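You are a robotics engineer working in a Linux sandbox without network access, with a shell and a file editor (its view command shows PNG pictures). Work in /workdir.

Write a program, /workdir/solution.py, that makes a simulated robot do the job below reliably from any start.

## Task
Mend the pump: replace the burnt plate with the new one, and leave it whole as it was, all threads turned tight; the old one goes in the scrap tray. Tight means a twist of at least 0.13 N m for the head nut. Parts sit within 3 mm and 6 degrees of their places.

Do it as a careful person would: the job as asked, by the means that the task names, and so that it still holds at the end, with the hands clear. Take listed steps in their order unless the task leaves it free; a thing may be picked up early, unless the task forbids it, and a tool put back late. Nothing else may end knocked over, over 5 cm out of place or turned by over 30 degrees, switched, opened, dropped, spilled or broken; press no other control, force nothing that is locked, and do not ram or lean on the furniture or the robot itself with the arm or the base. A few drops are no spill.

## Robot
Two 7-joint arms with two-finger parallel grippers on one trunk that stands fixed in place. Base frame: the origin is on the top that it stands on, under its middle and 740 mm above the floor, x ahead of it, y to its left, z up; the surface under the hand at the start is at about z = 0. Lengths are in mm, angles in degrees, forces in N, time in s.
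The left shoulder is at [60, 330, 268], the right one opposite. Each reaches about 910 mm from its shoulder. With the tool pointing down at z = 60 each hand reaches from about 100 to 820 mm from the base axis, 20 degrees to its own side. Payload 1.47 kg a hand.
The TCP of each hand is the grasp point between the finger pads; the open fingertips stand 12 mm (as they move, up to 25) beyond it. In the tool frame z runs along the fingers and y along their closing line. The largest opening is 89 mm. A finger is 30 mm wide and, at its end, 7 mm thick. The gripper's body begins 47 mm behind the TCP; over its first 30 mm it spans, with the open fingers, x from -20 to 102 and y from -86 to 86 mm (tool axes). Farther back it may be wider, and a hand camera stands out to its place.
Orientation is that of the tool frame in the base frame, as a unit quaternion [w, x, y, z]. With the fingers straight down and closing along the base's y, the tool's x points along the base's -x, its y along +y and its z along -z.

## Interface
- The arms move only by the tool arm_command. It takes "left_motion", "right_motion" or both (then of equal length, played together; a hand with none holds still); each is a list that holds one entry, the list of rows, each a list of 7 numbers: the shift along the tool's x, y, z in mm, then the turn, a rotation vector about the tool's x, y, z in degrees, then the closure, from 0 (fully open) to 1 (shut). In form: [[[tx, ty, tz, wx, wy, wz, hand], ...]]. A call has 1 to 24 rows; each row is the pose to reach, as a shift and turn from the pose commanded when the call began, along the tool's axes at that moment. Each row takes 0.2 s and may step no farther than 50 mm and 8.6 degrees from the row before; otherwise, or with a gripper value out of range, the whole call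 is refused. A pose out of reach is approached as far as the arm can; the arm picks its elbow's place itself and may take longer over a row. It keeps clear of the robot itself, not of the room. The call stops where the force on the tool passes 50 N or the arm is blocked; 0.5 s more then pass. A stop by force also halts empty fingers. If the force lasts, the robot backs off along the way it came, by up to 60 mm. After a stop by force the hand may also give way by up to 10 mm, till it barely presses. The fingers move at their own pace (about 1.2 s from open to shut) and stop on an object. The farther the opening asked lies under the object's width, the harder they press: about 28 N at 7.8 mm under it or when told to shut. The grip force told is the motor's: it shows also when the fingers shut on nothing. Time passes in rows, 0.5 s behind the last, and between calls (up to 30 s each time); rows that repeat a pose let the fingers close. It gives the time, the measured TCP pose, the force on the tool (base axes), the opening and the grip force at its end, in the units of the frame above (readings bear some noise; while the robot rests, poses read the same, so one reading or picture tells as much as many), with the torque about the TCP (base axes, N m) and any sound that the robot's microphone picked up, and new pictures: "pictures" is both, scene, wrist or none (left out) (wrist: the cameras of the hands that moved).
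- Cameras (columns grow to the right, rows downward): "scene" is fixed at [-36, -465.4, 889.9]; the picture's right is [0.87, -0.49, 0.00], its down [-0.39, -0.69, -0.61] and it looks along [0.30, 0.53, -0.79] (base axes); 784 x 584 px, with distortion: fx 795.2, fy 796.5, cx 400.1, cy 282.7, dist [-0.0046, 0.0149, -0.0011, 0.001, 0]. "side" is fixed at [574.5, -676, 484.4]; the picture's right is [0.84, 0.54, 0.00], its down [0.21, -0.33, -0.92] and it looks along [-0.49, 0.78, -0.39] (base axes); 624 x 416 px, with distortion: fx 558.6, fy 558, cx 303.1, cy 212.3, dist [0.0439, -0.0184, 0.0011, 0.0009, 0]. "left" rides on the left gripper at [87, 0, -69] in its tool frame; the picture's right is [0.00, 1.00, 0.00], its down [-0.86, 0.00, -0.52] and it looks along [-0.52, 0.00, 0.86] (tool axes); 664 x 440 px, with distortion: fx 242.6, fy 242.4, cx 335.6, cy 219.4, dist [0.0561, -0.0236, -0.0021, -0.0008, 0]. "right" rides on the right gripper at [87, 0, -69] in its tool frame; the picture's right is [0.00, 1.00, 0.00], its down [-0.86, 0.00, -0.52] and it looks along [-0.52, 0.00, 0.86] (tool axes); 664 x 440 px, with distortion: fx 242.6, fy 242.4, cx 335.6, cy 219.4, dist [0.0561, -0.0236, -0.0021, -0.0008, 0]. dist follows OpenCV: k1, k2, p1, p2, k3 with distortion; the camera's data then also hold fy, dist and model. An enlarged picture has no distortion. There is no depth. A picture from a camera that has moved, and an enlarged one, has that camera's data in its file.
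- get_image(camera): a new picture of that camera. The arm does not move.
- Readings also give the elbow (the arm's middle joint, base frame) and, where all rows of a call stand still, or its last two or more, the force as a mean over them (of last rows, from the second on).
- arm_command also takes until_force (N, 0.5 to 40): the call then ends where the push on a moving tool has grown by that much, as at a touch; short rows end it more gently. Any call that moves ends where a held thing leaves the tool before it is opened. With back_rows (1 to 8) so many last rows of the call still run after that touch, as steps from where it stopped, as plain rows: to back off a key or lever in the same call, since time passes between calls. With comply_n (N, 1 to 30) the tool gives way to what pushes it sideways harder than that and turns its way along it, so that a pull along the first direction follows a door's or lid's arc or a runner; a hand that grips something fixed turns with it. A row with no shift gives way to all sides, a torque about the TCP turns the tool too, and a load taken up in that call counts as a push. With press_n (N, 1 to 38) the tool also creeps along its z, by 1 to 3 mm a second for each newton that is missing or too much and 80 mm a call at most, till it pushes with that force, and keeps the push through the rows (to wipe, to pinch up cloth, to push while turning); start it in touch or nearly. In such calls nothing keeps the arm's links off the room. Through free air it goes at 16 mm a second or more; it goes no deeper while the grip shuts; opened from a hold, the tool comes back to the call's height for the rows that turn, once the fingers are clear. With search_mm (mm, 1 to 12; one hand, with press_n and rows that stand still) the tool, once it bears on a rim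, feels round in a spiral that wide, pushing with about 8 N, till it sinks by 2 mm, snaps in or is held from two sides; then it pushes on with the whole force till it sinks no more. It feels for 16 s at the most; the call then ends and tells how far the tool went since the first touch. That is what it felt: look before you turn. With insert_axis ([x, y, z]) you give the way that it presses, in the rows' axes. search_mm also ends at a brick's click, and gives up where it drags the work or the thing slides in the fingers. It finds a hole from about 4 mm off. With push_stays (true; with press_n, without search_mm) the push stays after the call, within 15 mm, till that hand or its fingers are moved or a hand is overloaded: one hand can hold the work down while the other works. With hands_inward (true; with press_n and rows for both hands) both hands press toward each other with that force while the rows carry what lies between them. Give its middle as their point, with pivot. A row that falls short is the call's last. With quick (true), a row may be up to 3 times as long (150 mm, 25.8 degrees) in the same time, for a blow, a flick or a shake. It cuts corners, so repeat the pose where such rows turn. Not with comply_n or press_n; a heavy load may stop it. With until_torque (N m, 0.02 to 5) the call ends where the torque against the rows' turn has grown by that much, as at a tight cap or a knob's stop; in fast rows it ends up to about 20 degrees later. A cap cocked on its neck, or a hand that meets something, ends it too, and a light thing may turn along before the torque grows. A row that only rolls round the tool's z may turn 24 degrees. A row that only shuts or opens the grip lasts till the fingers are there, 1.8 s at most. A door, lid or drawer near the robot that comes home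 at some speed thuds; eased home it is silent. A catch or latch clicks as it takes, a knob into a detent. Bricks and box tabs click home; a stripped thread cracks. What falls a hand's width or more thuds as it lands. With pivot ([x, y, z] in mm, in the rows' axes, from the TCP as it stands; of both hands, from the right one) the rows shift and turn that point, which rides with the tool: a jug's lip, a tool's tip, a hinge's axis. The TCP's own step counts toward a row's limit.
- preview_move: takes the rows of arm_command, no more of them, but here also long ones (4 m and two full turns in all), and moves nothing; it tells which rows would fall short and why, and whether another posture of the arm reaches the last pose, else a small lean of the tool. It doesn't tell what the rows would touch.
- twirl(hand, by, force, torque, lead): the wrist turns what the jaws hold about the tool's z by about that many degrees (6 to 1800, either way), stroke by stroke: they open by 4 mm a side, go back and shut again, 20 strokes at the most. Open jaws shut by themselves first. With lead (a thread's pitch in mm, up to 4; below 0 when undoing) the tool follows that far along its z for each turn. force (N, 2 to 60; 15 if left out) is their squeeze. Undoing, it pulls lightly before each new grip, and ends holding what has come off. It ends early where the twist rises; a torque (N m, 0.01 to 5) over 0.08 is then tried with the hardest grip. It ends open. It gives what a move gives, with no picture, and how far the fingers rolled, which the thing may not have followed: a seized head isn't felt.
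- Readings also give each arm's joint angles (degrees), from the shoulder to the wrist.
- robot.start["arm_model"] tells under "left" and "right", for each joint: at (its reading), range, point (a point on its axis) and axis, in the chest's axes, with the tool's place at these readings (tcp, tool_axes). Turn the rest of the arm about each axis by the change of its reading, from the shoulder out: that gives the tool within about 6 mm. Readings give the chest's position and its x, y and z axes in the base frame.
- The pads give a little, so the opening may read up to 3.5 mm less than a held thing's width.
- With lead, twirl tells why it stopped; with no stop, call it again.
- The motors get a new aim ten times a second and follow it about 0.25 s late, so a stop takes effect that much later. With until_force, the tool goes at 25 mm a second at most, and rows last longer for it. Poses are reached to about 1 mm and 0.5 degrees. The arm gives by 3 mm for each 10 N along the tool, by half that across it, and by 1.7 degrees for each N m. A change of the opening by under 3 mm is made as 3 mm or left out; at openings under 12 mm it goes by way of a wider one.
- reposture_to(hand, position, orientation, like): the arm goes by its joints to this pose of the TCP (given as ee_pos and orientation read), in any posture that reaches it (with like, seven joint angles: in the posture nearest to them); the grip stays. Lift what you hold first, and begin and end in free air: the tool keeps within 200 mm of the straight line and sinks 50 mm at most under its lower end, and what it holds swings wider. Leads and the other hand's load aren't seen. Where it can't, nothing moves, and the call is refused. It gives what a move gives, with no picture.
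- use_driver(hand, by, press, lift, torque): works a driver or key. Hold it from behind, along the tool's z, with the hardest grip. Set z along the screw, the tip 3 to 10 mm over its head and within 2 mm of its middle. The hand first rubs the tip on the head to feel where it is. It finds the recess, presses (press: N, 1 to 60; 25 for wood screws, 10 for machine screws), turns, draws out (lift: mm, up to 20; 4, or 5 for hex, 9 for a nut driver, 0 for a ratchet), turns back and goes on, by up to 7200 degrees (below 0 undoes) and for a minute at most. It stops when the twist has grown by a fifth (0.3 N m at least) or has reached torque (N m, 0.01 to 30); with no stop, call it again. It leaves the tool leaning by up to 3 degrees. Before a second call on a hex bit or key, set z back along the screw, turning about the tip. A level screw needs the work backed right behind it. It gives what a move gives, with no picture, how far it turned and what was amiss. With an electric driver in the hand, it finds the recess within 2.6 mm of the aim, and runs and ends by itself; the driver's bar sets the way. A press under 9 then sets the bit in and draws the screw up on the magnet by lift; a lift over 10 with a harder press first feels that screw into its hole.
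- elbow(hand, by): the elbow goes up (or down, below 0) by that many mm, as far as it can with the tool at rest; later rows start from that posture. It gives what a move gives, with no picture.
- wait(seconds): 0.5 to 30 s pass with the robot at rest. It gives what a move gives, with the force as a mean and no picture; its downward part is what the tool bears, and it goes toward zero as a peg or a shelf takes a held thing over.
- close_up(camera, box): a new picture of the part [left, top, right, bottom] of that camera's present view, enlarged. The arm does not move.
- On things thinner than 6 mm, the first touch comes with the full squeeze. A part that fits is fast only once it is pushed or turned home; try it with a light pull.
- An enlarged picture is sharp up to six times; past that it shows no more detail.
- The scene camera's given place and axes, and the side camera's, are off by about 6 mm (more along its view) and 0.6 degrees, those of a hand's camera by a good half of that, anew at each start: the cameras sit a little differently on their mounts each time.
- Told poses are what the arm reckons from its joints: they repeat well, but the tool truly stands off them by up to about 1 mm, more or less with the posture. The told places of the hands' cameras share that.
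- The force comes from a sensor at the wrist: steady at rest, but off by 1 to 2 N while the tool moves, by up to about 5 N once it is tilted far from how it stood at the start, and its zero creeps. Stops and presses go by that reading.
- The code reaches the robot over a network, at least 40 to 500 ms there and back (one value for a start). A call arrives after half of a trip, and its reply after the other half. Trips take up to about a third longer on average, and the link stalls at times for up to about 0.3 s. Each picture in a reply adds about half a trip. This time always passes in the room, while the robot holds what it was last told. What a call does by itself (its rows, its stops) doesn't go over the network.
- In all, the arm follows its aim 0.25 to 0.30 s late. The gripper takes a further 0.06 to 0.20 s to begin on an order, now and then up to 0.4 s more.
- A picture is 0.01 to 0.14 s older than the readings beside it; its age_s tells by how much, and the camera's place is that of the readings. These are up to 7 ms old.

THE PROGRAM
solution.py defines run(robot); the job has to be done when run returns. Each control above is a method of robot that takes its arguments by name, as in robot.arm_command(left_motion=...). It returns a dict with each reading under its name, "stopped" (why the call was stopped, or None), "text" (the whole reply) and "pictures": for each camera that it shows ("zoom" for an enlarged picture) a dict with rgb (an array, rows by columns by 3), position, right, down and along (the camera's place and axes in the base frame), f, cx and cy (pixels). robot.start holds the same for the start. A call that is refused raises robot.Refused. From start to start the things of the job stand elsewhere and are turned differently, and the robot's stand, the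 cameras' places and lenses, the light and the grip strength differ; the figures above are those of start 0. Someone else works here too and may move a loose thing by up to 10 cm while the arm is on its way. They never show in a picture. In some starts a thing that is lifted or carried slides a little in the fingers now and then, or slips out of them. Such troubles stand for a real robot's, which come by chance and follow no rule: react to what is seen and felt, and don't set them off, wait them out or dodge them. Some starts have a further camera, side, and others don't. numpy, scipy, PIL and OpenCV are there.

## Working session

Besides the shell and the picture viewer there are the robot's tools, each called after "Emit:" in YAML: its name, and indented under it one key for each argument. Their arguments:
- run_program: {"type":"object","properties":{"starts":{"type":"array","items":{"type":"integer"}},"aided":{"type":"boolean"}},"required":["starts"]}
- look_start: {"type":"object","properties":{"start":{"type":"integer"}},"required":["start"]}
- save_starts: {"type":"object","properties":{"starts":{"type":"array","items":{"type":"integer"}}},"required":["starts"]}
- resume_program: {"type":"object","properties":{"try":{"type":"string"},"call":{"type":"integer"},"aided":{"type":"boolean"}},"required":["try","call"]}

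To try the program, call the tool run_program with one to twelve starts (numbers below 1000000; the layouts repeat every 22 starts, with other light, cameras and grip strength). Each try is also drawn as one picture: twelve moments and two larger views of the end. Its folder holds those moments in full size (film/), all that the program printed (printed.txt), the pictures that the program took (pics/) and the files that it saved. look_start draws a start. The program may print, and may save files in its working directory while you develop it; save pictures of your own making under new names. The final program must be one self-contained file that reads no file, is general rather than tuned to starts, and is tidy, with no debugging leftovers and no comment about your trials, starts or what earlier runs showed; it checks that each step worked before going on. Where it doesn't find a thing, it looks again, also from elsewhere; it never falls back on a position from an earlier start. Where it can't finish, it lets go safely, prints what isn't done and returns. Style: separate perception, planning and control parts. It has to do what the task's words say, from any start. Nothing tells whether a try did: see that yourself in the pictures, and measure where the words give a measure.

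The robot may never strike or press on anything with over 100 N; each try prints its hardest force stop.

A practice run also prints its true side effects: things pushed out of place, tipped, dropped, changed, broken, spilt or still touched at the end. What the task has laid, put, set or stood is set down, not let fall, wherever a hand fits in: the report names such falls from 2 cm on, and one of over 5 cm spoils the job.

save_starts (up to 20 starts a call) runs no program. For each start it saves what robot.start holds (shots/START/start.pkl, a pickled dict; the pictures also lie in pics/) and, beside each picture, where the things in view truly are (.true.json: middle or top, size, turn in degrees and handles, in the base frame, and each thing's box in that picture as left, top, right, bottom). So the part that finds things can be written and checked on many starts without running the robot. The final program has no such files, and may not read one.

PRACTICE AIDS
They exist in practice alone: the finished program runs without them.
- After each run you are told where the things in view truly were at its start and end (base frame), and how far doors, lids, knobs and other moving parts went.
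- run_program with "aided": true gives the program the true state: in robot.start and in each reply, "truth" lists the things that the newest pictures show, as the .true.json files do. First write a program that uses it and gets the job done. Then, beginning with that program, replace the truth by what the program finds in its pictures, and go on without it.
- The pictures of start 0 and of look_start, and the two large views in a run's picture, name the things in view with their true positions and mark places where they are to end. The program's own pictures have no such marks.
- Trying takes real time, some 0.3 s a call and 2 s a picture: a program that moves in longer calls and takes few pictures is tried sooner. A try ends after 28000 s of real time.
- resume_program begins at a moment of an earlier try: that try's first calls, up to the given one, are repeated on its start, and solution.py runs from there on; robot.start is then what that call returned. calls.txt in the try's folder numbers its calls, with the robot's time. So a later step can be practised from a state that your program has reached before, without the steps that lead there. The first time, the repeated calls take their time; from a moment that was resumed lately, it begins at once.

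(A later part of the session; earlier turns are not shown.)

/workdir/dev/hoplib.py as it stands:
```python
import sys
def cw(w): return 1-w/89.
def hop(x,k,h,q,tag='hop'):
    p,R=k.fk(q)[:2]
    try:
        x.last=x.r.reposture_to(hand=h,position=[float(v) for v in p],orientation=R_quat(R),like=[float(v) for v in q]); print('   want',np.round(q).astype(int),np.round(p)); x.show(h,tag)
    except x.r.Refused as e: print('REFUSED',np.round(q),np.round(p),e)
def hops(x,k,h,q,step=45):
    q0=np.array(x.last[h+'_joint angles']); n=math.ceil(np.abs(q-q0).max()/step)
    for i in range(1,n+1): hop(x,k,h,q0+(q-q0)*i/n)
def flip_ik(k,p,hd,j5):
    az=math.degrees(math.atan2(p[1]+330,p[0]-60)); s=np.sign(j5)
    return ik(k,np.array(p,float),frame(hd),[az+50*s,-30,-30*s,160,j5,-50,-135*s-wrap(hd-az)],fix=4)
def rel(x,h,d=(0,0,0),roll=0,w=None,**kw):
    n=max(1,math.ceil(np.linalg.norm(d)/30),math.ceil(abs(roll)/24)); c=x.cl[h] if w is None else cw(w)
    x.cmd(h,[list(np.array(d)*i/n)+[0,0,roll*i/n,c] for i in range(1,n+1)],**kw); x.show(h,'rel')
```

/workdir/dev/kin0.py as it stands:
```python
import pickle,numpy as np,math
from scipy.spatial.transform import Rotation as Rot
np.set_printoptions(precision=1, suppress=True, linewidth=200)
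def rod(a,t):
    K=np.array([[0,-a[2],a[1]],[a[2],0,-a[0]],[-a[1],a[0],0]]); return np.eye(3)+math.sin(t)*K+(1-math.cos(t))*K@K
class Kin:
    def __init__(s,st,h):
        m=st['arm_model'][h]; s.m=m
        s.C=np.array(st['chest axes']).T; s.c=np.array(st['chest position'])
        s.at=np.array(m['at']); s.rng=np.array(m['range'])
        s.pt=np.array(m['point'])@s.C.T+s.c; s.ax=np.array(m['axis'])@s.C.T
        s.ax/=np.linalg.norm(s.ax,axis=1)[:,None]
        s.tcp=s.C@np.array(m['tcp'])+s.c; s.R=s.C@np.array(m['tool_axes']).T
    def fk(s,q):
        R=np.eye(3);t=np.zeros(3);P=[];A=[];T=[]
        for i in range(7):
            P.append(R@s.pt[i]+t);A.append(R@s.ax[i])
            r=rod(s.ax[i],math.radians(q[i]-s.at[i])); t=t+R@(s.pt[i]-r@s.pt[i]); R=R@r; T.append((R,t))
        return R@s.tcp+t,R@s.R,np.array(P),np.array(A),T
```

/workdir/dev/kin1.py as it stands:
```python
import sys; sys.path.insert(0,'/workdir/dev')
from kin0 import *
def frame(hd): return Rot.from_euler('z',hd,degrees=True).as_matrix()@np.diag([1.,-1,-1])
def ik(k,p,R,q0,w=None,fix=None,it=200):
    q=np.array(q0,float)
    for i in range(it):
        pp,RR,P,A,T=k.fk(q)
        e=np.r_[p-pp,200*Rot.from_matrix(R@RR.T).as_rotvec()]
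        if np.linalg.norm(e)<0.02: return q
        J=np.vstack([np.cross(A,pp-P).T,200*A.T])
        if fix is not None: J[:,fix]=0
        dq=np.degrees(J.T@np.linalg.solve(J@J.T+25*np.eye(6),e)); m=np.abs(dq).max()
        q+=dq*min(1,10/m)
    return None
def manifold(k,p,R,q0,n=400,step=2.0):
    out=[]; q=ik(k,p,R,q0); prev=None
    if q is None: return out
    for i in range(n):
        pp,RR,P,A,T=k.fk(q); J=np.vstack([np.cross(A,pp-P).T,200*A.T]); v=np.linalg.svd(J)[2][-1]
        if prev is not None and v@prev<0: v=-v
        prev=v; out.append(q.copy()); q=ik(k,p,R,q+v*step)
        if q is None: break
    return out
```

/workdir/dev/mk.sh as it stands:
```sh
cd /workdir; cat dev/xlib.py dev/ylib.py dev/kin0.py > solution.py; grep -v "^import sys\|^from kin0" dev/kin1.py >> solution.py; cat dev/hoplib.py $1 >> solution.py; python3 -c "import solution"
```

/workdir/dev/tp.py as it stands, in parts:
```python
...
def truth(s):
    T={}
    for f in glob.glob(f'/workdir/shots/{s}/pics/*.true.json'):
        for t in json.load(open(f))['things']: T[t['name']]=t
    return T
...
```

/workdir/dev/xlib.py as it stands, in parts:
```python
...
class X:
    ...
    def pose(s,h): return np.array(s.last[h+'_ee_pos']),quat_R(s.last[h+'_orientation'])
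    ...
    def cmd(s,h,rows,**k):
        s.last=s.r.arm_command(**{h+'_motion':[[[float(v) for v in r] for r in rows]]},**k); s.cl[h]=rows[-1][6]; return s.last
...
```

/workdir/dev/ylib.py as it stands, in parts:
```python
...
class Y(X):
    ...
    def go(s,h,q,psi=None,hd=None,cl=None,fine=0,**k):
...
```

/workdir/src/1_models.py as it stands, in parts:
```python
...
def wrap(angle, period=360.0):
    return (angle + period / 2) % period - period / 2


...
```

View /workdir/view/a.png

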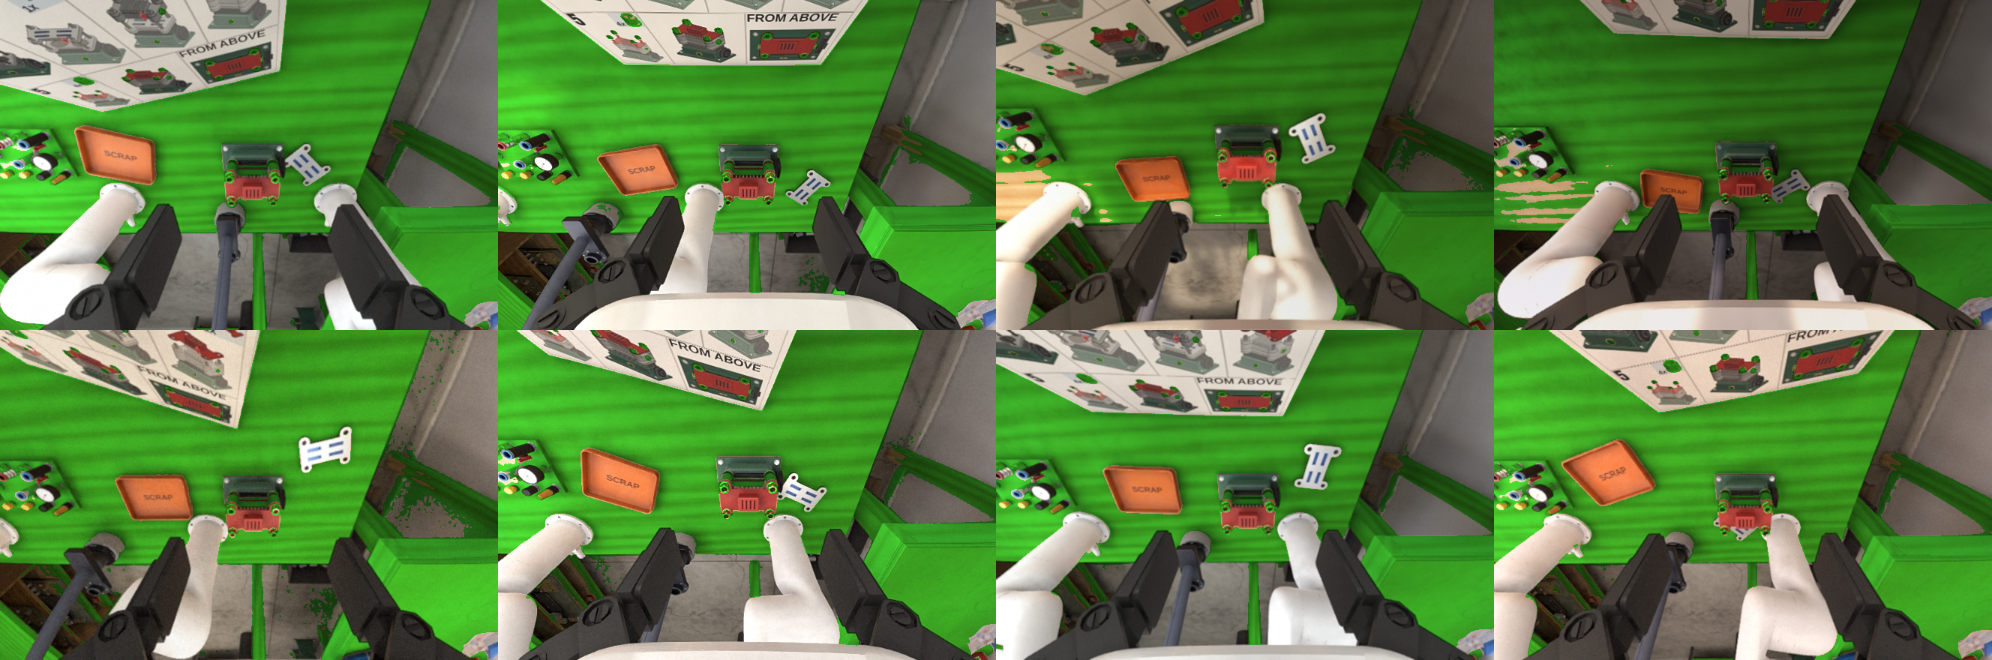

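```bash
cd /workdir && cat > dev/e9.py <<'E'
def run(robot):
    sys.stdout=open('log.txt','w',buffering=1)
    x=Y(robot); h='right'; sh=x.show; x.show=lambda *a:None
    px,py=x.truth('red air shroud')[0]['centre'][:2]
    x.go('left',[330,130,400],0); x.go('left',[60,700,420],0)
    p=x.pose(h)[0]; x.go(h,[p[0],p[1],390],0); x.go(h,[px+100,py+200,250],0); x.go(h,[px,py,200],hd=90,cl=1); sh(h,'arrive')
    x.last=robot.elbow(hand=h,by=300); sh(h,'elbow'); print(x.last['text'][-300:])
    p0,R0=x.pose(h); c=np.zeros(3)
    def st(d,tag,**k):
        x.cmd(h,[list(np.array(r,float))+[0,0,0,1] for r in d],**k); c[:]+=d[-1]; p,R=x.pose(h)
        print(tag,c,'err',R0.T@(p-p0)-c,Rot.from_matrix(R0.T@R).as_rotvec(degrees=True),x.last[h+'_force'],x.last['stopped'])
    for i in range(4): st([[0,0,0]],'null')
    for i in range(4): st([[0,0,5]],'down'); st([[0,0,-5]],'up')
    for i in range(6): st([[.3,0,0]],'x.3')
    for i in range(6): st([[0,-.3,0]],'y.3')
    for i in range(3): st([[20,0,0]],'x20'); st([[-20,0,0]],'x-20')
    for i in range(3): st([[0,0,1.5*j] for j in range(1,5)],'slow',until_force=5)
    st([[0,0,1.5*j] for j in range(1,15)],'touch',until_force=4); print(x.last['text'][-400:])
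    st([[0,0,0]],'null'); st([[0,0,-3]],'up');st([[0,0,-3]],'up')
    x.cmd(h,[[0,0,-40,0,0,0,1]])
    try: x.cmd(h,[[0.3,0.2,0,0,0,wrap(24*i),1] for i in range(1,10)]); sh(h,'wraproll')
    except robot.Refused as e: print(e)
    try: x.cmd(h,[[0,0,0]+list((Rot.from_rotvec([.4,.3,0],degrees=True)*Rot.from_rotvec([0,0,-23*i],degrees=True)).as_rotvec(degrees=True))+[1] for i in range(0,10)]); sh(h,'tiltroll')
    except robot.Refused as e: print(e)
    try: x.cmd(h,[[0,0,.1*i,0,0,23*i,1] for i in range(1,5)]); sh(h,'leadroll')
    except robot.Refused as e: print(e)
E
sh dev/mk.sh dev/e9.py
```

```text
(no output)
```

Emit:
run_program:
  starts: [0,5]
  aided: true

```text
start 0: the program ran to its end; ended at 70 s after 48 calls; force stops 0; side effects: none; picture: runs/011_start0/film.png
truly, at the start (base frame, mm): new plate middle [184.0, -221.0, 5.0], turned -135.0 degrees; finned cylinder head middle [200.0, -70.0, 106.0], turned -90.0 degrees; red air shroud middle [200.0, -70.0, 133.0], turned -90.0 degrees; head nut middle [167.0, -23.0, 133.0], turned -90.0 degrees; head nut middle [233.0, -23.0, 133.0], turned -90.0 degrees; head nut middle [167.0, -117.0, 133.0], turned -90.0 degrees; head nut middle [233.0, -117.0, 133.0], turned -90.0 degrees; burnt plate middle [200.0, -70.0, 85.0], turned -90.0 degrees; scrap top [213.0, 283.0, 4.0], turned -104.0 degrees; pump leaflet middle [468.0, 98.0, 133.0], turned -78.0 degrees
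truly, at the end (base frame, mm): new plate middle [184.0, -221.0, 5.0], turned -135.0 degrees; finned cylinder head middle [200.0, -70.0, 106.0], turned -90.0 degrees; red air shroud middle [200.0, -70.0, 133.0], turned -90.0 degrees; head nut middle [167.0, -23.0, 133.0], turned -90.0 degrees; head nut middle [233.0, -23.0, 133.0], turned -90.0 degrees; head nut middle [167.0, -117.0, 133.0], turned -90.0 degrees; head nut middle [233.0, -117.0, 133.0], turned -90.0 degrees; burnt plate middle [200.0, -70.0, 85.0], turned -90.0 degrees; scrap top [213.0, 283.0, 4.0], turned -104.0 degrees; pump leaflet middle [468.0, 98.0, 133.0], turned -78.0 degrees; scrap tray middle [213.0, 283.0, 11.0], turned -104.0 degrees; yellow dust plug middle [162.0, 601.0, 20.0], turned -90.0 degrees; green-banded check valve middle [217.0, 601.0, 35.0], turned -90.0 degrees; yellow dust plug middle [162.0, 547.0, 20.0], turned -90.0 degrees; red-handled valve middle [266.0, 601.0, 38.0], turned -90.0 degrees

start 5: the program ran to its end; ended at 70 s after 48 calls; force stops 0; side effects: none; picture: runs/011_start5/film.png
truly, at the start (base frame, mm): new plate middle [218.0, -72.0, 5.0], turned -103.0 degrees; finned cylinder head middle [250.0, -220.0, 106.0], turned -90.0 degrees; red air shroud middle [250.0, -220.0, 133.0], turned -90.0 degrees; head nut middle [217.0, -173.0, 133.0], turned -90.0 degrees; head nut middle [283.0, -173.0, 133.0], turned -90.0 degrees; head nut middle [217.0, -267.0, 133.0], turned -90.0 degrees; head nut middle [283.0, -267.0, 133.0], turned -90.0 degrees; burnt plate middle [250.0, -220.0, 85.0], turned -90.0 degrees; scrap top [157.0, 134.0, 4.0], turned -66.0 degrees; pump leaflet middle [586.0, -259.0, 133.0], turned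 -77.0 degrees
truly, at the end (base frame, mm): new plate middle [218.0, -72.0, 5.0], turned -103.0 degrees; finned cylinder head middle [250.0, -220.0, 106.0], turned -90.0 degrees; red air shroud middle [250.0, -220.0, 133.0], turned -90.0 degrees; head nut middle [217.0, -173.0, 133.0], turned -90.0 degrees; head nut middle [283.0, -173.0, 133.0], turned -90.0 degrees; head nut middle [217.0, -267.0, 133.0], turned -90.0 degrees; head nut middle [283.0, -267.0, 133.0], turned -90.0 degrees; burnt plate middle [250.0, -220.0, 85.0], turned -90.0 degrees; scrap top [157.0, 134.0, 4.0], turned -66.0 degrees; pump leaflet middle [586.0, -259.0, 133.0], turned -77.0 degrees; scrap tray middle [157.0, 134.0, 11.0], turned -66.0 degrees
```

```bash
cd /workdir && cut -c1-260 runs/011_start0/log.txt | sed 's/  */ /g'; grep -c . runs/011_start5/log.txt; grep "^x.3\|^y.3\|^x2\|^x-2\|^elbow\|^arr" runs/011_start5/log.txt | cut -c1-200| sed 's/  */ /g'
```

```text
arrive t 21.0 p [200.8 -69.9 201.2] hd 90.1 psi 29 F [-0.1, 0.0, -0.1] T [0.0, -0.02, 0.0] w 0.0 gf 22.5 J [ 60 -34 2 152 1 62 -29] el [ -2 -432 541] 
elbow t 22.1 p [200.8 -69.9 201. ] hd 90.1 psi 29 F [-0.1, -0.2, -0.1] T [0.02, -0.01, 0.01] w 0.0 gf 22.7 J [ 60 -34 2 152 1 62 -29] el [ -2 -432 541] ['right hand out of reach, approached as far as the arm can: row 1']
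width: 0.0
right_gripper_force: 22.7
right_joint angles: [59.5, -33.9, 2.1, 152.0, 1.0, 61.7, -29.3]
right_elbow: [-2.1, -432.0, 541.1]
right hand out of reach, approached as far as the arm can: row 1
chest position: [-0.1, -0.2, 267.9]
chest axes: [[1.0, 0.0, 0.0], [0.0, 1.0, 0.0], [0.0, 0.0, 1.0]]
null [0. 0. 0.] err [-0. 0. -0.1] [0. 0. 0.] [-0.1, 0.0, -0.2] None
null [0. 0. 0.] err [-0. 0. -0.1] [0. 0. 0.] [-0.2, 0.0, -0.2] None
null [0. 0. 0.] err [-0. 0. -0.1] [0. 0. 0.] [-0.2, 0.0, -0.2] None
null [0. 0. 0.] err [-0. 0. -0.1] [0. 0. 0.] [-0.1, -0.1, -0.1] None
down [0. 0. 5.] err [ 0. -0.1 0.3] [0. 0. 0.] [0.0, -0.2, 0.0] None
up [0. 0. 0.] err [-0.5 -0.3 0.9] [0. 0. 0.] [-0.1, -0.1, -0.1] None
down [0. 0. 5.] err [-0.2 -0.1 0.3] [0. 0. 0.] [-0.4, 0.0, -0.2] None
up [0. 0. 0.] err [-0.7 -0.4 0.6] [0. 0. 0.] [-0.1, -0.1, -0.2] None
down [0. 0. 5.] err [-0.7 -0.3 0.5] [0. 0. 0.] [-0.2, -0.3, -0.1] None
up [0. 0. 0.] err [-0.2 -0.2 0.7] [0. 0. 0.] [-0.1, -0.3, -0.3] None
down [0. 0. 5.] err [-0.6 -0.2 0.4] [0. 0. 0.] [-0.2, -0.1, -0.2] None
up [0. 0. 0.] err [-0.9 -0.6 0.8] [0. 0. 0.] [-0.2, -0.2, -0.1] None
x.3 [0.3 0. 0. ] err [-0.1 0.1 0.4] [0. 0. 0.] [-0.2, -0.2, -0.2] None
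x.3 [0.6 0. 0. ] err [-0.5 -0. 0.6] [0. 0. 0.] [-0.2, -0.1, -0.3] None
x.3 [0.9 0. 0. ] err [-0.8 -0. 0.5] [0. 0. 0.] [-0.2, -0.2, -0.2] None
x.3 [1.2 0. 0. ] err [-1.1 -0. 0.5] [0. 0. 0.] [-0.2, -0.1, -0.2] None
x.3 [1.5 0. 0. ] err [ 0. -0.5 0.7] [0. 0. 0.] [-0.1, -0.2, -0.2] None
x.3 [1.8 0. 0. ] err [-0.4 -0.5 0.8] [0. 0. 0.] [0.0, -0.3, -0.2] None
y.3 [ 1.8 -0.3 0. ] err [-0.4 -0.2 0.8] [0. 0. 0.] [-0.1, -0.2, -0.3] None
y.3 [ 1.8 -0.6 0. ] err [-0.4 0.1 0.8] [0. 0. 0.] [0.0, -0.1, -0.2] None
y.3 [ 1.8 -0.9 0. ] err [-0.4 0.4 0.8] [0. 0. 0.] [-0.1, -0.3, -0.2] None
y.3 [ 1.8 -1.2 0. ] err [-1. -0.6 0.7] [0. 0. 0.] [0.0, -0.1, -0.2] None
y.3 [ 1.8 -1.5 0. ] err [-1. -0.2 0.5] [0. 0. 0.] [0.1, -0.1, -0.2] None
y.3 [ 1.8 -1.8 0. ] err [-1. 0.1 0.5] [0. 0. 0.] [0.0, 0.0, -0.2] None
x20 [21.8 -1.8 0. ] err [-0.2 -0.4 0.5] [0. 0. 0.] [-0.1, -0.3, -0.1] None
x-20 [ 1.8 -1.8 0. ] err [-0.6 -0.1 0.9] [0.1 0.1 0.1] [-0.3, -0.1, -0.4] None
x20 [21.8 -1.8 0. ] err [ 0. -0.1 0.4] [ 0.1 -0.1 -0. ] [0.0, -0.1, -0.2] None
x-20 [ 1.8 -1.8 0. ] err [-0.5 -0.4 0.9] [0.1 0.1 0. ] [-0.2, -0.2, -0.1] None
x20 [21.8 -1.8 0. ] err [-0.6 -0.4 0.4] [ 0.1 -0.1 -0. ] [-0.2, -0.1, -0.3] None
x-20 [ 1.8 -1.8 0. ] err [-0.9 0.1 0.5] [0.1 0.1 0.1] [-0.1, 0.1, -0.1] None
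slow [ 1.8 -1.8 6. ] err [-0.6 0.2 0.5] [0. 0. 0.] [0.0, -0.2, -0.2] None
slow [ 1.8 -1.8 12. ] err [-0.3 0.1 0.3] [0. 0. 0.] [-0.2, -0.1, -0.2] None
slow [ 1.8 -1.8 18. ] err [-0.7 -0.2 0.6] [0. 0. 0.] [0.0, 0.0, -0.1] None
touch [ 1.8 -1.8 39. ] err [-0.7 -0.5 -6.4] [0. 0. 0.] [-0.1, -0.5, 0.8] stopped in row 12 (right hand): the force on the tool changed by as much as was asked; the commanded pose now lies on the row's line, as far along as the tool got
, -31.2, 2.0, 155.8, 0.9, 55.2, -28.8]
right_elbow: [4.9, -422.1, 545.9]
right joints allow a turn about the tool's z of: [260.0, -200.0]
chest position: [-0.1, -0.2, 267.9]
chest axes: [[1.0, 0.0, 0.0], [0.0, 1.0, 0.0], [0.0, 0.0, 1.0]]
stopped in row 12 (right hand): the force on the tool changed by as much as was asked; the commanded pose now lies on the row's line, as far along as the tool got
null [ 1.8 -1.8 39. ] err [-0.7 -0.5 -6.4] [0. 0. 0.] [0.0, -0.3, 0.2] None
up [ 1.8 -1.8 36. ] err [-0.5 -0.3 -6.8] [0.1 0.1 0. ] [-0.1, -0.2, -0.3] None
up [ 1.8 -1.8 33. ] err [-0.7 -0.2 -6.7] [0.1 0.1 0. ] [-0.1, -0.2, -0.3] None
wraproll t 65.2 p [199.3 -67.9 214.5] hd -126.3 psi -188 F [0.1, -0.1, -0.2] T [0.01, 0.0, 0.02] w 0.0 gf 22.3 J [ 12 -47 42 148 31 73 160] el [-132 -334 495] 
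tiltroll t 67.9 p [199.4 -68.1 214.5] hd 81.1 psi 19 F [0.0, -0.5, -0.2] T [0.05, 0.01, 0.02] w 0.0 gf 22.4 J [ 58 -34 4 150 2 65 -21] el [ -8 -430 540] 
leadroll t 69.4 p [198.8 -68. 213.6] hd -11.5 psi -74 F [-0.1, -0.2, 0.0] T [0.01, -0.02, 0.0] w 0.0 gf 22.4 J [ 38 -36 22 149 13 66 61] el [ -59 -397 533] 
55
arrive t 21.1 p [ 249.2 -219.8 201. ] hd 90.0 psi 60 F [0.0, 0.4, -0.2] T [-0.05, -0.01, 0.0] w 0.0 gf 22.8 J [ 14 -55 14 162 12 73 -72] el [-147 -369 478] 
elbow t 22.3 p [ 249.2 -219.8 200.9] hd 90.0 psi 60 F [-0.1, 0.1, -0.1] T [-0.01, -0.02, 0.01] w 0.0 gf 22.6 J [ 23 -54 6 162 5 72 -65] el [-131 -405 483] ['right hand out of reach, approached 
x.3 [0.3 0. 0. ] err [-0.4 -0.1 -0.3] [0. 0. 0.] [-0.1, 0.2, -0.3] None
x.3 [0.6 0. 0. ] err [-0.7 -0.1 -0.3] [0. 0. 0.] [-0.1, 0.1, -0.1] None
x.3 [0.9 0. 0. ] err [ 0.1 0.3 -0.2] [-0.1 -0.1 0. ] [-0.2, 0.0, 0.0] None
x.3 [1.2 0. 0. ] err [ 0.2 -0.4 -0.2] [0. 0. 0.] [-0.1, 0.0, -0.2] None
x.3 [1.5 0. 0. ] err [-0.2 -0.3 -0.3] [0. 0. 0.] [-0.1, 0.0, -0.2] None
x.3 [1.8 0. 0. ] err [-0.5 -0.3 -0.3] [0. 0. 0.] [-0.1, 0.0, -0.3] None
y.3 [ 1.8 -0.3 0. ] err [-0.5 -0. -0.3] [0. 0. 0.] [0.0, 0.0, -0.3] None
y.3 [ 1.8 -0.6 0. ] err [-0.5 0.3 -0.3] [0. 0. 0.] [-0.1, 0.0, -0.3] None
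y.3 [ 1.8 -0.9 0. ] err [ 0.2 -0.4 -0.1] [0. 0. 0.] [0.0, 0.2, -0.5] None
y.3 [ 1.8 -1.2 0. ] err [ 0.2 -0. -0.1] [0. 0. 0.] [-0.1, 0.1, -0.4] None
y.3 [ 1.8 -1.5 0. ] err [ 0.2 0.3 -0.1] [0. 0. 0.] [-0.1, 0.1, -0.5] None
y.3 [ 1.8 -1.8 0. ] err [ 0.2 0.6 -0.1] [0. 0. 0.] [-0.1, 0.0, -0.5] None
x20 [21.8 -1.8 0. ] err [ 0.5 -0.5 -0.2] [ 0. -0.2 0. ] [-0.2, 0.0, -0.2] None
x-20 [ 1.8 -1.8 0. ] err [-0.2 -0.2 -0.1] [-0. 0.2 -0. ] [-0.1, 0.2, 0.0] None
x20 [21.8 -1.8 0. ] err [ 0.6 -0.6 0.3] [ 0. -0.2 0. ] [-0.1, 0.1, -0.2] None
x-20 [ 1.8 -1.8 0. ] err [-0. 0.1 -0.4] [-0.2 0.2 -0. ] [0.1, 0.2, -0.1] None
x20 [21.8 -1.8 0. ] err [ 0.8 -0.5 -0.3] [-0.1 -0.1 0. ] [0.0, 0.2, -0.1] None
x-20 [ 1.8 -1.8 0. ] err [-0.2 -0.1 0.1] [-0. 0.2 -0. ] [0.0, 0.2, -0.4] None
```

```bash
cd /workdir && ls -la . src dev tools && cat dev/build.sh && cat src/1_models.py
```

```text
.:
total 52
drwxr-xr-x 10 agent agent 4096 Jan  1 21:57 .
drwxr-xr-x 22 root  root  4096 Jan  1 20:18 ..
drwxr-xr-x  2 agent agent 4096 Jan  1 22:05 dev
drwxr-xr-x  2 agent agent 4096 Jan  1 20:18 pics
drwxr-xr-x 33 agent agent 4096 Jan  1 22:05 runs
drwxr-xr-x 42 agent agent 4096 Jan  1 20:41 shots
-rw-r--r--  1 agent agent 9848 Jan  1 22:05 solution.py
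drwxr-xr-x  2 agent agent 4096 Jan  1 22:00 src
drwxr-xr-x  3 agent agent 4096 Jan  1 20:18 start0
drwxr-xr-x  2 agent agent 4096 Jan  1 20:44 tools
drwxr-xr-x  2 agent agent 4096 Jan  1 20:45 view

dev:
total 132
drwxr-xr-x  2 agent agent  4096 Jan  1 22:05 .
drwxr-xr-x 10 agent agent  4096 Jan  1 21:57 ..
-rw-r--r--  1 agent agent   141 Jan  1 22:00 build.sh
-rw-r--r--  1 agent agent  1026 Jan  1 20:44 e1.py
-rw-r--r--  1 agent agent  1026 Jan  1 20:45 e2.py
-rw-r--r--  1 agent agent  1069 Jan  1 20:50 e3.py
-rw-r--r--  1 agent agent  1218 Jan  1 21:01 e4.py
-rw-r--r--  1 agent agent  1546 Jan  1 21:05 e5.py
-rw-r--r--  1 agent agent  3747 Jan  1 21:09 e6.py
-rw-r--r--  1 agent agent  2573 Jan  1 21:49 e7.py
-rw-r--r--  1 agent agent  1623 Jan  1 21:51 e8.py
-rw-r--r--  1 agent agent  1741 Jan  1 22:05 e9.py
-rw-r--r--  1 agent agent   950 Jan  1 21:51 hoplib.py
-rw-r--r--  1 agent agent   996 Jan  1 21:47 kin0.py
-rw-r--r--  1 agent agent   971 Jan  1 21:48 kin1.py
-rw-r--r--  1 agent agent  3304 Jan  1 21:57 meas.py
-rw-r--r--  1 agent agent   196 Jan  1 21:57 mk.sh
-rw-r--r--  1 agent agent 22288 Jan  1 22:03 sol.py
-rw-r--r--  1 agent agent  1037 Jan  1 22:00 t1.py
-rw-r--r--  1 agent agent   536 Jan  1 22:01 t2.py
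-rw-r--r--  1 agent agent  1083 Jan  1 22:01 t3.py
-rw-r--r--  1 agent agent  1357 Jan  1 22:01 t4.py
-rw-r--r--  1 agent agent  1718 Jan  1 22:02 t5.py
-rw-r--r--  1 agent agent  1345 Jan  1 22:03 t6.py
-rw-r--r--  1 agent agent   850 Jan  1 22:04 t7.py
-rw-r--r--  1 agent agent  1403 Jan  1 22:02 tp.py
-rw-r--r--  1 agent agent  2948 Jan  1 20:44 xlib.py
-rw-r--r--  1 agent agent  2307 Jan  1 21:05 ylib.py

src:
total 36
drwxr-xr-x  2 agent agent  4096 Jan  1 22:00 .
drwxr-xr-x 10 agent agent  4096 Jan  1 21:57 ..
-rw-r--r--  1 agent agent  9254 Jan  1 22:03 1_models.py
-rw-r--r--  1 agent agent 13034 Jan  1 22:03 2_perception.py

tools:
total 16
drwxr-xr-x  2 agent agent 4096 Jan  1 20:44 .
drwxr-xr-x 10 agent agent 4096 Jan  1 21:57 ..
-rw-r--r--  1 agent agent  490 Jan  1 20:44 mont.py
-rw-r--r--  1 agent agent  622 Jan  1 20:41 summ.py
cd /workdir; cat src/[0-9]*.py > dev/sol.py; cp dev/sol.py solution.py; [ -n "$1" ] && cat "$@" >> solution.py; python3 -c "import solution"
"""Mends the pump: takes it apart, swaps the burnt valve plate for the new one and builds it up again.

Lengths are in mm, angles in degrees, forces in N. A pose is a 4 x 4 matrix in the base frame. A part's own
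frame lies in the middle of its underside, with x along its length and z up.
"""
import math
from dataclasses import dataclass, field
from itertools import product

import cv2
import numpy as np
from scipy.optimize import least_squares
from scipy.spatial.transform import Rotation


# ======================================================================================================
# Geometry
# ======================================================================================================

def frame(position=(0.0, 0.0, 0.0), yaw=0.0, pitch=0.0):
    """The pose at a position that is turned by yaw about z and then by pitch about its own y."""
    cy, sy = math.cos(math.radians(yaw)), math.sin(math.radians(yaw))
    cp, sp = math.cos(math.radians(pitch)), math.sin(math.radians(pitch))
    return np.array([[cy * cp, -sy, cy * sp, position[0]],
                     [sy * cp, cy, sy * sp, position[1]],
                     [-sp, 0.0, cp, position[2]],
                     [0.0, 0.0, 0.0, 1.0]])


def step_pose(step):
    """The pose for six numbers: a shift and a rotation vector."""
    pose = np.eye(4)
    pose[:3, :3] = Rotation.from_rotvec(step[3:], degrees=True).as_matrix()
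    pose[:3, 3] = step[:3]
    return pose


def step_between(start, goal):
    """The shift and rotation vector, in the axes of start, that lead to goal."""
    change = np.linalg.solve(start, goal)
    return np.r_[change[:3, 3], Rotation.from_matrix(change[:3, :3]).as_rotvec(degrees=True)]


def transform(pose, points):
    return np.asarray(points, float) @ pose[:3, :3].T + pose[:3, 3]


def raised(pose, height):
    return frame((0.0, 0.0, height)) @ pose


def yaw_of(pose):
    return math.degrees(math.atan2(pose[1, 0], pose[0, 0]))


def tilt_of(pose):
    return math.degrees(math.acos(np.clip(pose[2, 2], -1.0, 1.0)))


def distance(pose, other):
    """How far two poses lie apart, seen from above."""
    return float(np.linalg.norm(pose[:2, 3] - other[:2, 3]))


def wrap(angle, period=360.0):
    return (angle + period / 2) % period - period / 2


def lattice(x, y, z, spacing):
    """Points that fill a box, given by its three ranges."""
    axes = [np.linspace(a, b, math.ceil(abs(b - a) / spacing) + 1) for a, b in (x, y, z)]
    return np.stack(np.meshgrid(*axes), -1).reshape(-1, 3)


# ======================================================================================================
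# What the things and the robot look like
# ======================================================================================================

STUDS = np.array([(47.0, 33.0), (-47.0, -33.0), (47.0, -33.0), (-47.0, 33.0)])    # in crosswise order
STUD_TOP = 136.5
THREAD_PITCH = 1.5
PLATE_SEAT, HEAD_SEAT, SHROUD_SEAT, NUT_SEAT = 80.0, 90.0, 122.0, 125.0
TRAY_FLOOR = 4.0

# An edge point is a row (x, y, z, normal x, normal y, side); the side says from where it can be seen.
ANY_SIDE, FAR_SIDE, NEAR_SIDE = 0, -1, 1


def arc(centre, radius, z, side=ANY_SIDE, span=(0.0, 360.0)):
    count = round(math.radians(span[1] - span[0]) * radius)
    angles = np.radians(np.linspace(*span, count, endpoint=False))
    normals = np.c_[np.cos(angles), np.sin(angles)]
    return np.c_[centre + radius * normals, np.full(count, z), normals, np.full(count, side)]


def line(start, end, z, side=ANY_SIDE):
    """A straight edge whose normal points to its right."""
    along = np.subtract(end, start, dtype=float)
    length = np.linalg.norm(along)
    points = start + np.outer(np.linspace(0.08, 0.92, math.ceil(length / 2)), along)
    return np.c_[points, np.tile([z, along[1] / length, -along[0] / length, side], (len(points), 1))]


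def rectangle(x, y, z):
    corners = [(x[0], y[0]), (x[1], y[0]), (x[1], y[1]), (x[0], y[1])]
    return np.vstack([line(a, b, z) for a, b in zip(corners, corners[1:] + corners[:1])])


def fourfold(rows):
    """Edge points or plain points together with their mirror images about x and y."""
    signs = [np.array([sx, sy, 1, sx, sy, 1])[:rows.shape[1]] for sx, sy in product((1, -1), (1, -1))]
    return np.vstack([rows * sign for sign in signs])


def flange_sides(z, side):
    return fourfold(np.vstack([line((59, 0), (59, 28), z, side), line((32, 26), (0, 26), z, side)]))


def flange_edges(thickness):
    """The edges of a flat part with four bored lugs."""
    edges = [fourfold(arc(STUDS[0], 5.75, thickness))]
    for z, side in ((thickness, FAR_SIDE), (0.0, NEAR_SIDE)):
        edges += [flange_sides(z, side), fourfold(arc(STUDS[0], 12.5, z, side, (-5.0, 190.0)))]
    return np.vstack(edges)


def slot_edges(z):
    return np.vstack([rectangle((x - 1.6, x + 1.6), (-11, 11), z) for x in (-12, -4, 4, 12)])


def nut_edges(centre, z):
    return np.vstack([arc(centre, 5.75, z), arc(centre, 8.22, z)])


def area(x, y, z):
    return fourfold(lattice(x, y, (z, z), 3.0))


def flange_blocks(height):
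    return [((0, 59), (0, 26), height), ((35, 59), (21, 45), height)]


@dataclass(eq=False)
class Shape:
    """A kind of thing: how to know it in a picture, the room that it takes and how it is gripped."""
    edges: np.ndarray
    patches: dict                 # colour name -> level points that have this colour
    blocks: list                  # (x range, y range, height) in one quarter; the others mirror it
    period: float = 180.0         # the turn after which it looks the same
    width: float = 0.0            # between the faces that are gripped
    tip_height: float = 0.0       # of the fingertips over its underside
    play: float = 0.0             # how far the grip may lie off its middle

    @property
    def height(self):
        return max(block[2] for block in self.blocks)

    @property
    def radius(self):
        return max(math.hypot(x[1], y[1]) for x, y, _ in self.blocks)

    @property
    def underside(self):
        return np.vstack([fourfold(lattice(x, y, (0, 0), 7.0)) for x, y, _ in self.blocks])


NUT = Shape(
    edges=np.vstack([nut_edges((0, 0), 15.0), arc((0, 0), 10.5, 0.0, NEAR_SIDE)]),
    patches={'bore': arc((0, 0), 3.0, 15.0)[:, :3]},
    blocks=[((0, 10), (0, 10), 15.0)], period=60.0, width=17.0, tip_height=4.4)
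SHROUD = Shape(
    edges=np.vstack([flange_edges(3.0), slot_edges(22.0)]),
    patches={'red': area((38, 56), (0, 22), 3.0)},
    blocks=flange_blocks(3.0) + [((0, 20), (0, 17), 22.0)], width=34.0, tip_height=6.0, play=4.0)
HEAD = Shape(
    edges=np.vstack([fourfold(arc(STUDS[0], radius, 32.0)) for radius in (5.75, 12.0)]
                    + [rectangle((x - 1.5, x + 1.5), (-25, 25), 32.0) for x in range(-28, 29, 8)]),
    patches={'grey': fourfold(arc(STUDS[0], 9.0, 32.0)[:, :3])},
    blocks=flange_blocks(32.0) + [((59, 65), (0, 9), 18.0)], width=52.0, tip_height=6.4, play=8.0)
NEW_PLATE = Shape(
    edges=np.vstack([flange_edges(10.0), fourfold(rectangle((9, 42), (6.5, 15.5), 10.0))]),
    patches={'blue': area((18, 39), (9, 13), 10.0), 'grey': area((0, 54), (0, 3), 10.0)},
    blocks=flange_blocks(10.0), width=52.0, tip_height=1.8, play=12.0)
BURNT_PLATE = Shape(
    edges=np.vstack([flange_edges(10.0), fourfold(rectangle((9, 24), (6.5, 15.5), 10.0))]),
    patches={'dark': area((0, 54), (0, 22), 10.0)},
    blocks=flange_blocks(10.0), width=52.0, tip_height=1.8, play=12.0)
TRAY = Shape(
    edges=rectangle((-85, 85), (-67.5, 67.5), 22.0),
    patches={'orange': np.vstack([area((66, 80), (0, 62), 22.0), area((0, 66), (50, 62), 22.0)])},
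    blocks=[((0, 85), (64, 68), 22.0), ((81, 85), (0, 68), 22.0)])
PUMP = Shape(
    edges=np.vstack([nut_edges(stud, 140.0) for stud in STUDS]
                    + [slot_edges(144.0), flange_sides(125.0, FAR_SIDE)]),
    patches={'red': area((38, 56), (0, 18), 125.0)},
    blocks=[((0, 86), (0, 51), 12.0), ((0, 76), (0, 32), 66.0), ((42, 52), (28, 38), STUD_TOP)]
    + flange_blocks(PLATE_SEAT))

BASES = {'left': np.array([60.0, 330.0]), 'right': np.array([60.0, -330.0])}
SHOULDER_HEIGHT = 268.0
WRIST_LENGTH, WRIST_OFFSET = 247.0, 76.0      # from the TCP back to the wrist, and from there aside
FULL_OPENING = 89.0
FINGER_HALF_WIDTH = 15.0
POINTING_DOWN = np.diag([1.0, -1.0, -1.0, 1.0])


def fingertip_reach(opening):
    """How far the fingertips stand beyond the TCP."""
    return float(np.interp(opening, (5, 20, 40, 55, 70, 89), (24.9, 25.4, 24.3, 22.1, 18.9, 12.4)))


def gripper_points(opening):
    """Points that fill the hand, in the tool frame."""
    half, tip = opening / 2, fingertip_reach(opening)
    boxes = [((-15, 15), (half, half + 8), (tip, tip - 20)),
             ((-15, 15), (half, half + 14), (tip - 25, tip - 40)),
             ((-15, 15), (half + 10, half + 24), (-22, -38)),
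             ((-18, 18), (half + 20, half + 42), (-47, -77)),
             ((-22, 32), (0, 50), (-45, -45)),
             ((-57, -30), (0, 18), (-79, -118)),
             ((75, 112), (0, 15), (-60, -100))]
    side = np.vstack([lattice(*box, 8.0) for box in boxes])
    wrist = [arc((0, 0), radius, z)[::8, :3] for radius, z in ((42, -110), (42, -160), (55, -215))]
    return np.vstack([side, side * [1, -1, 1]] + wrist)
```

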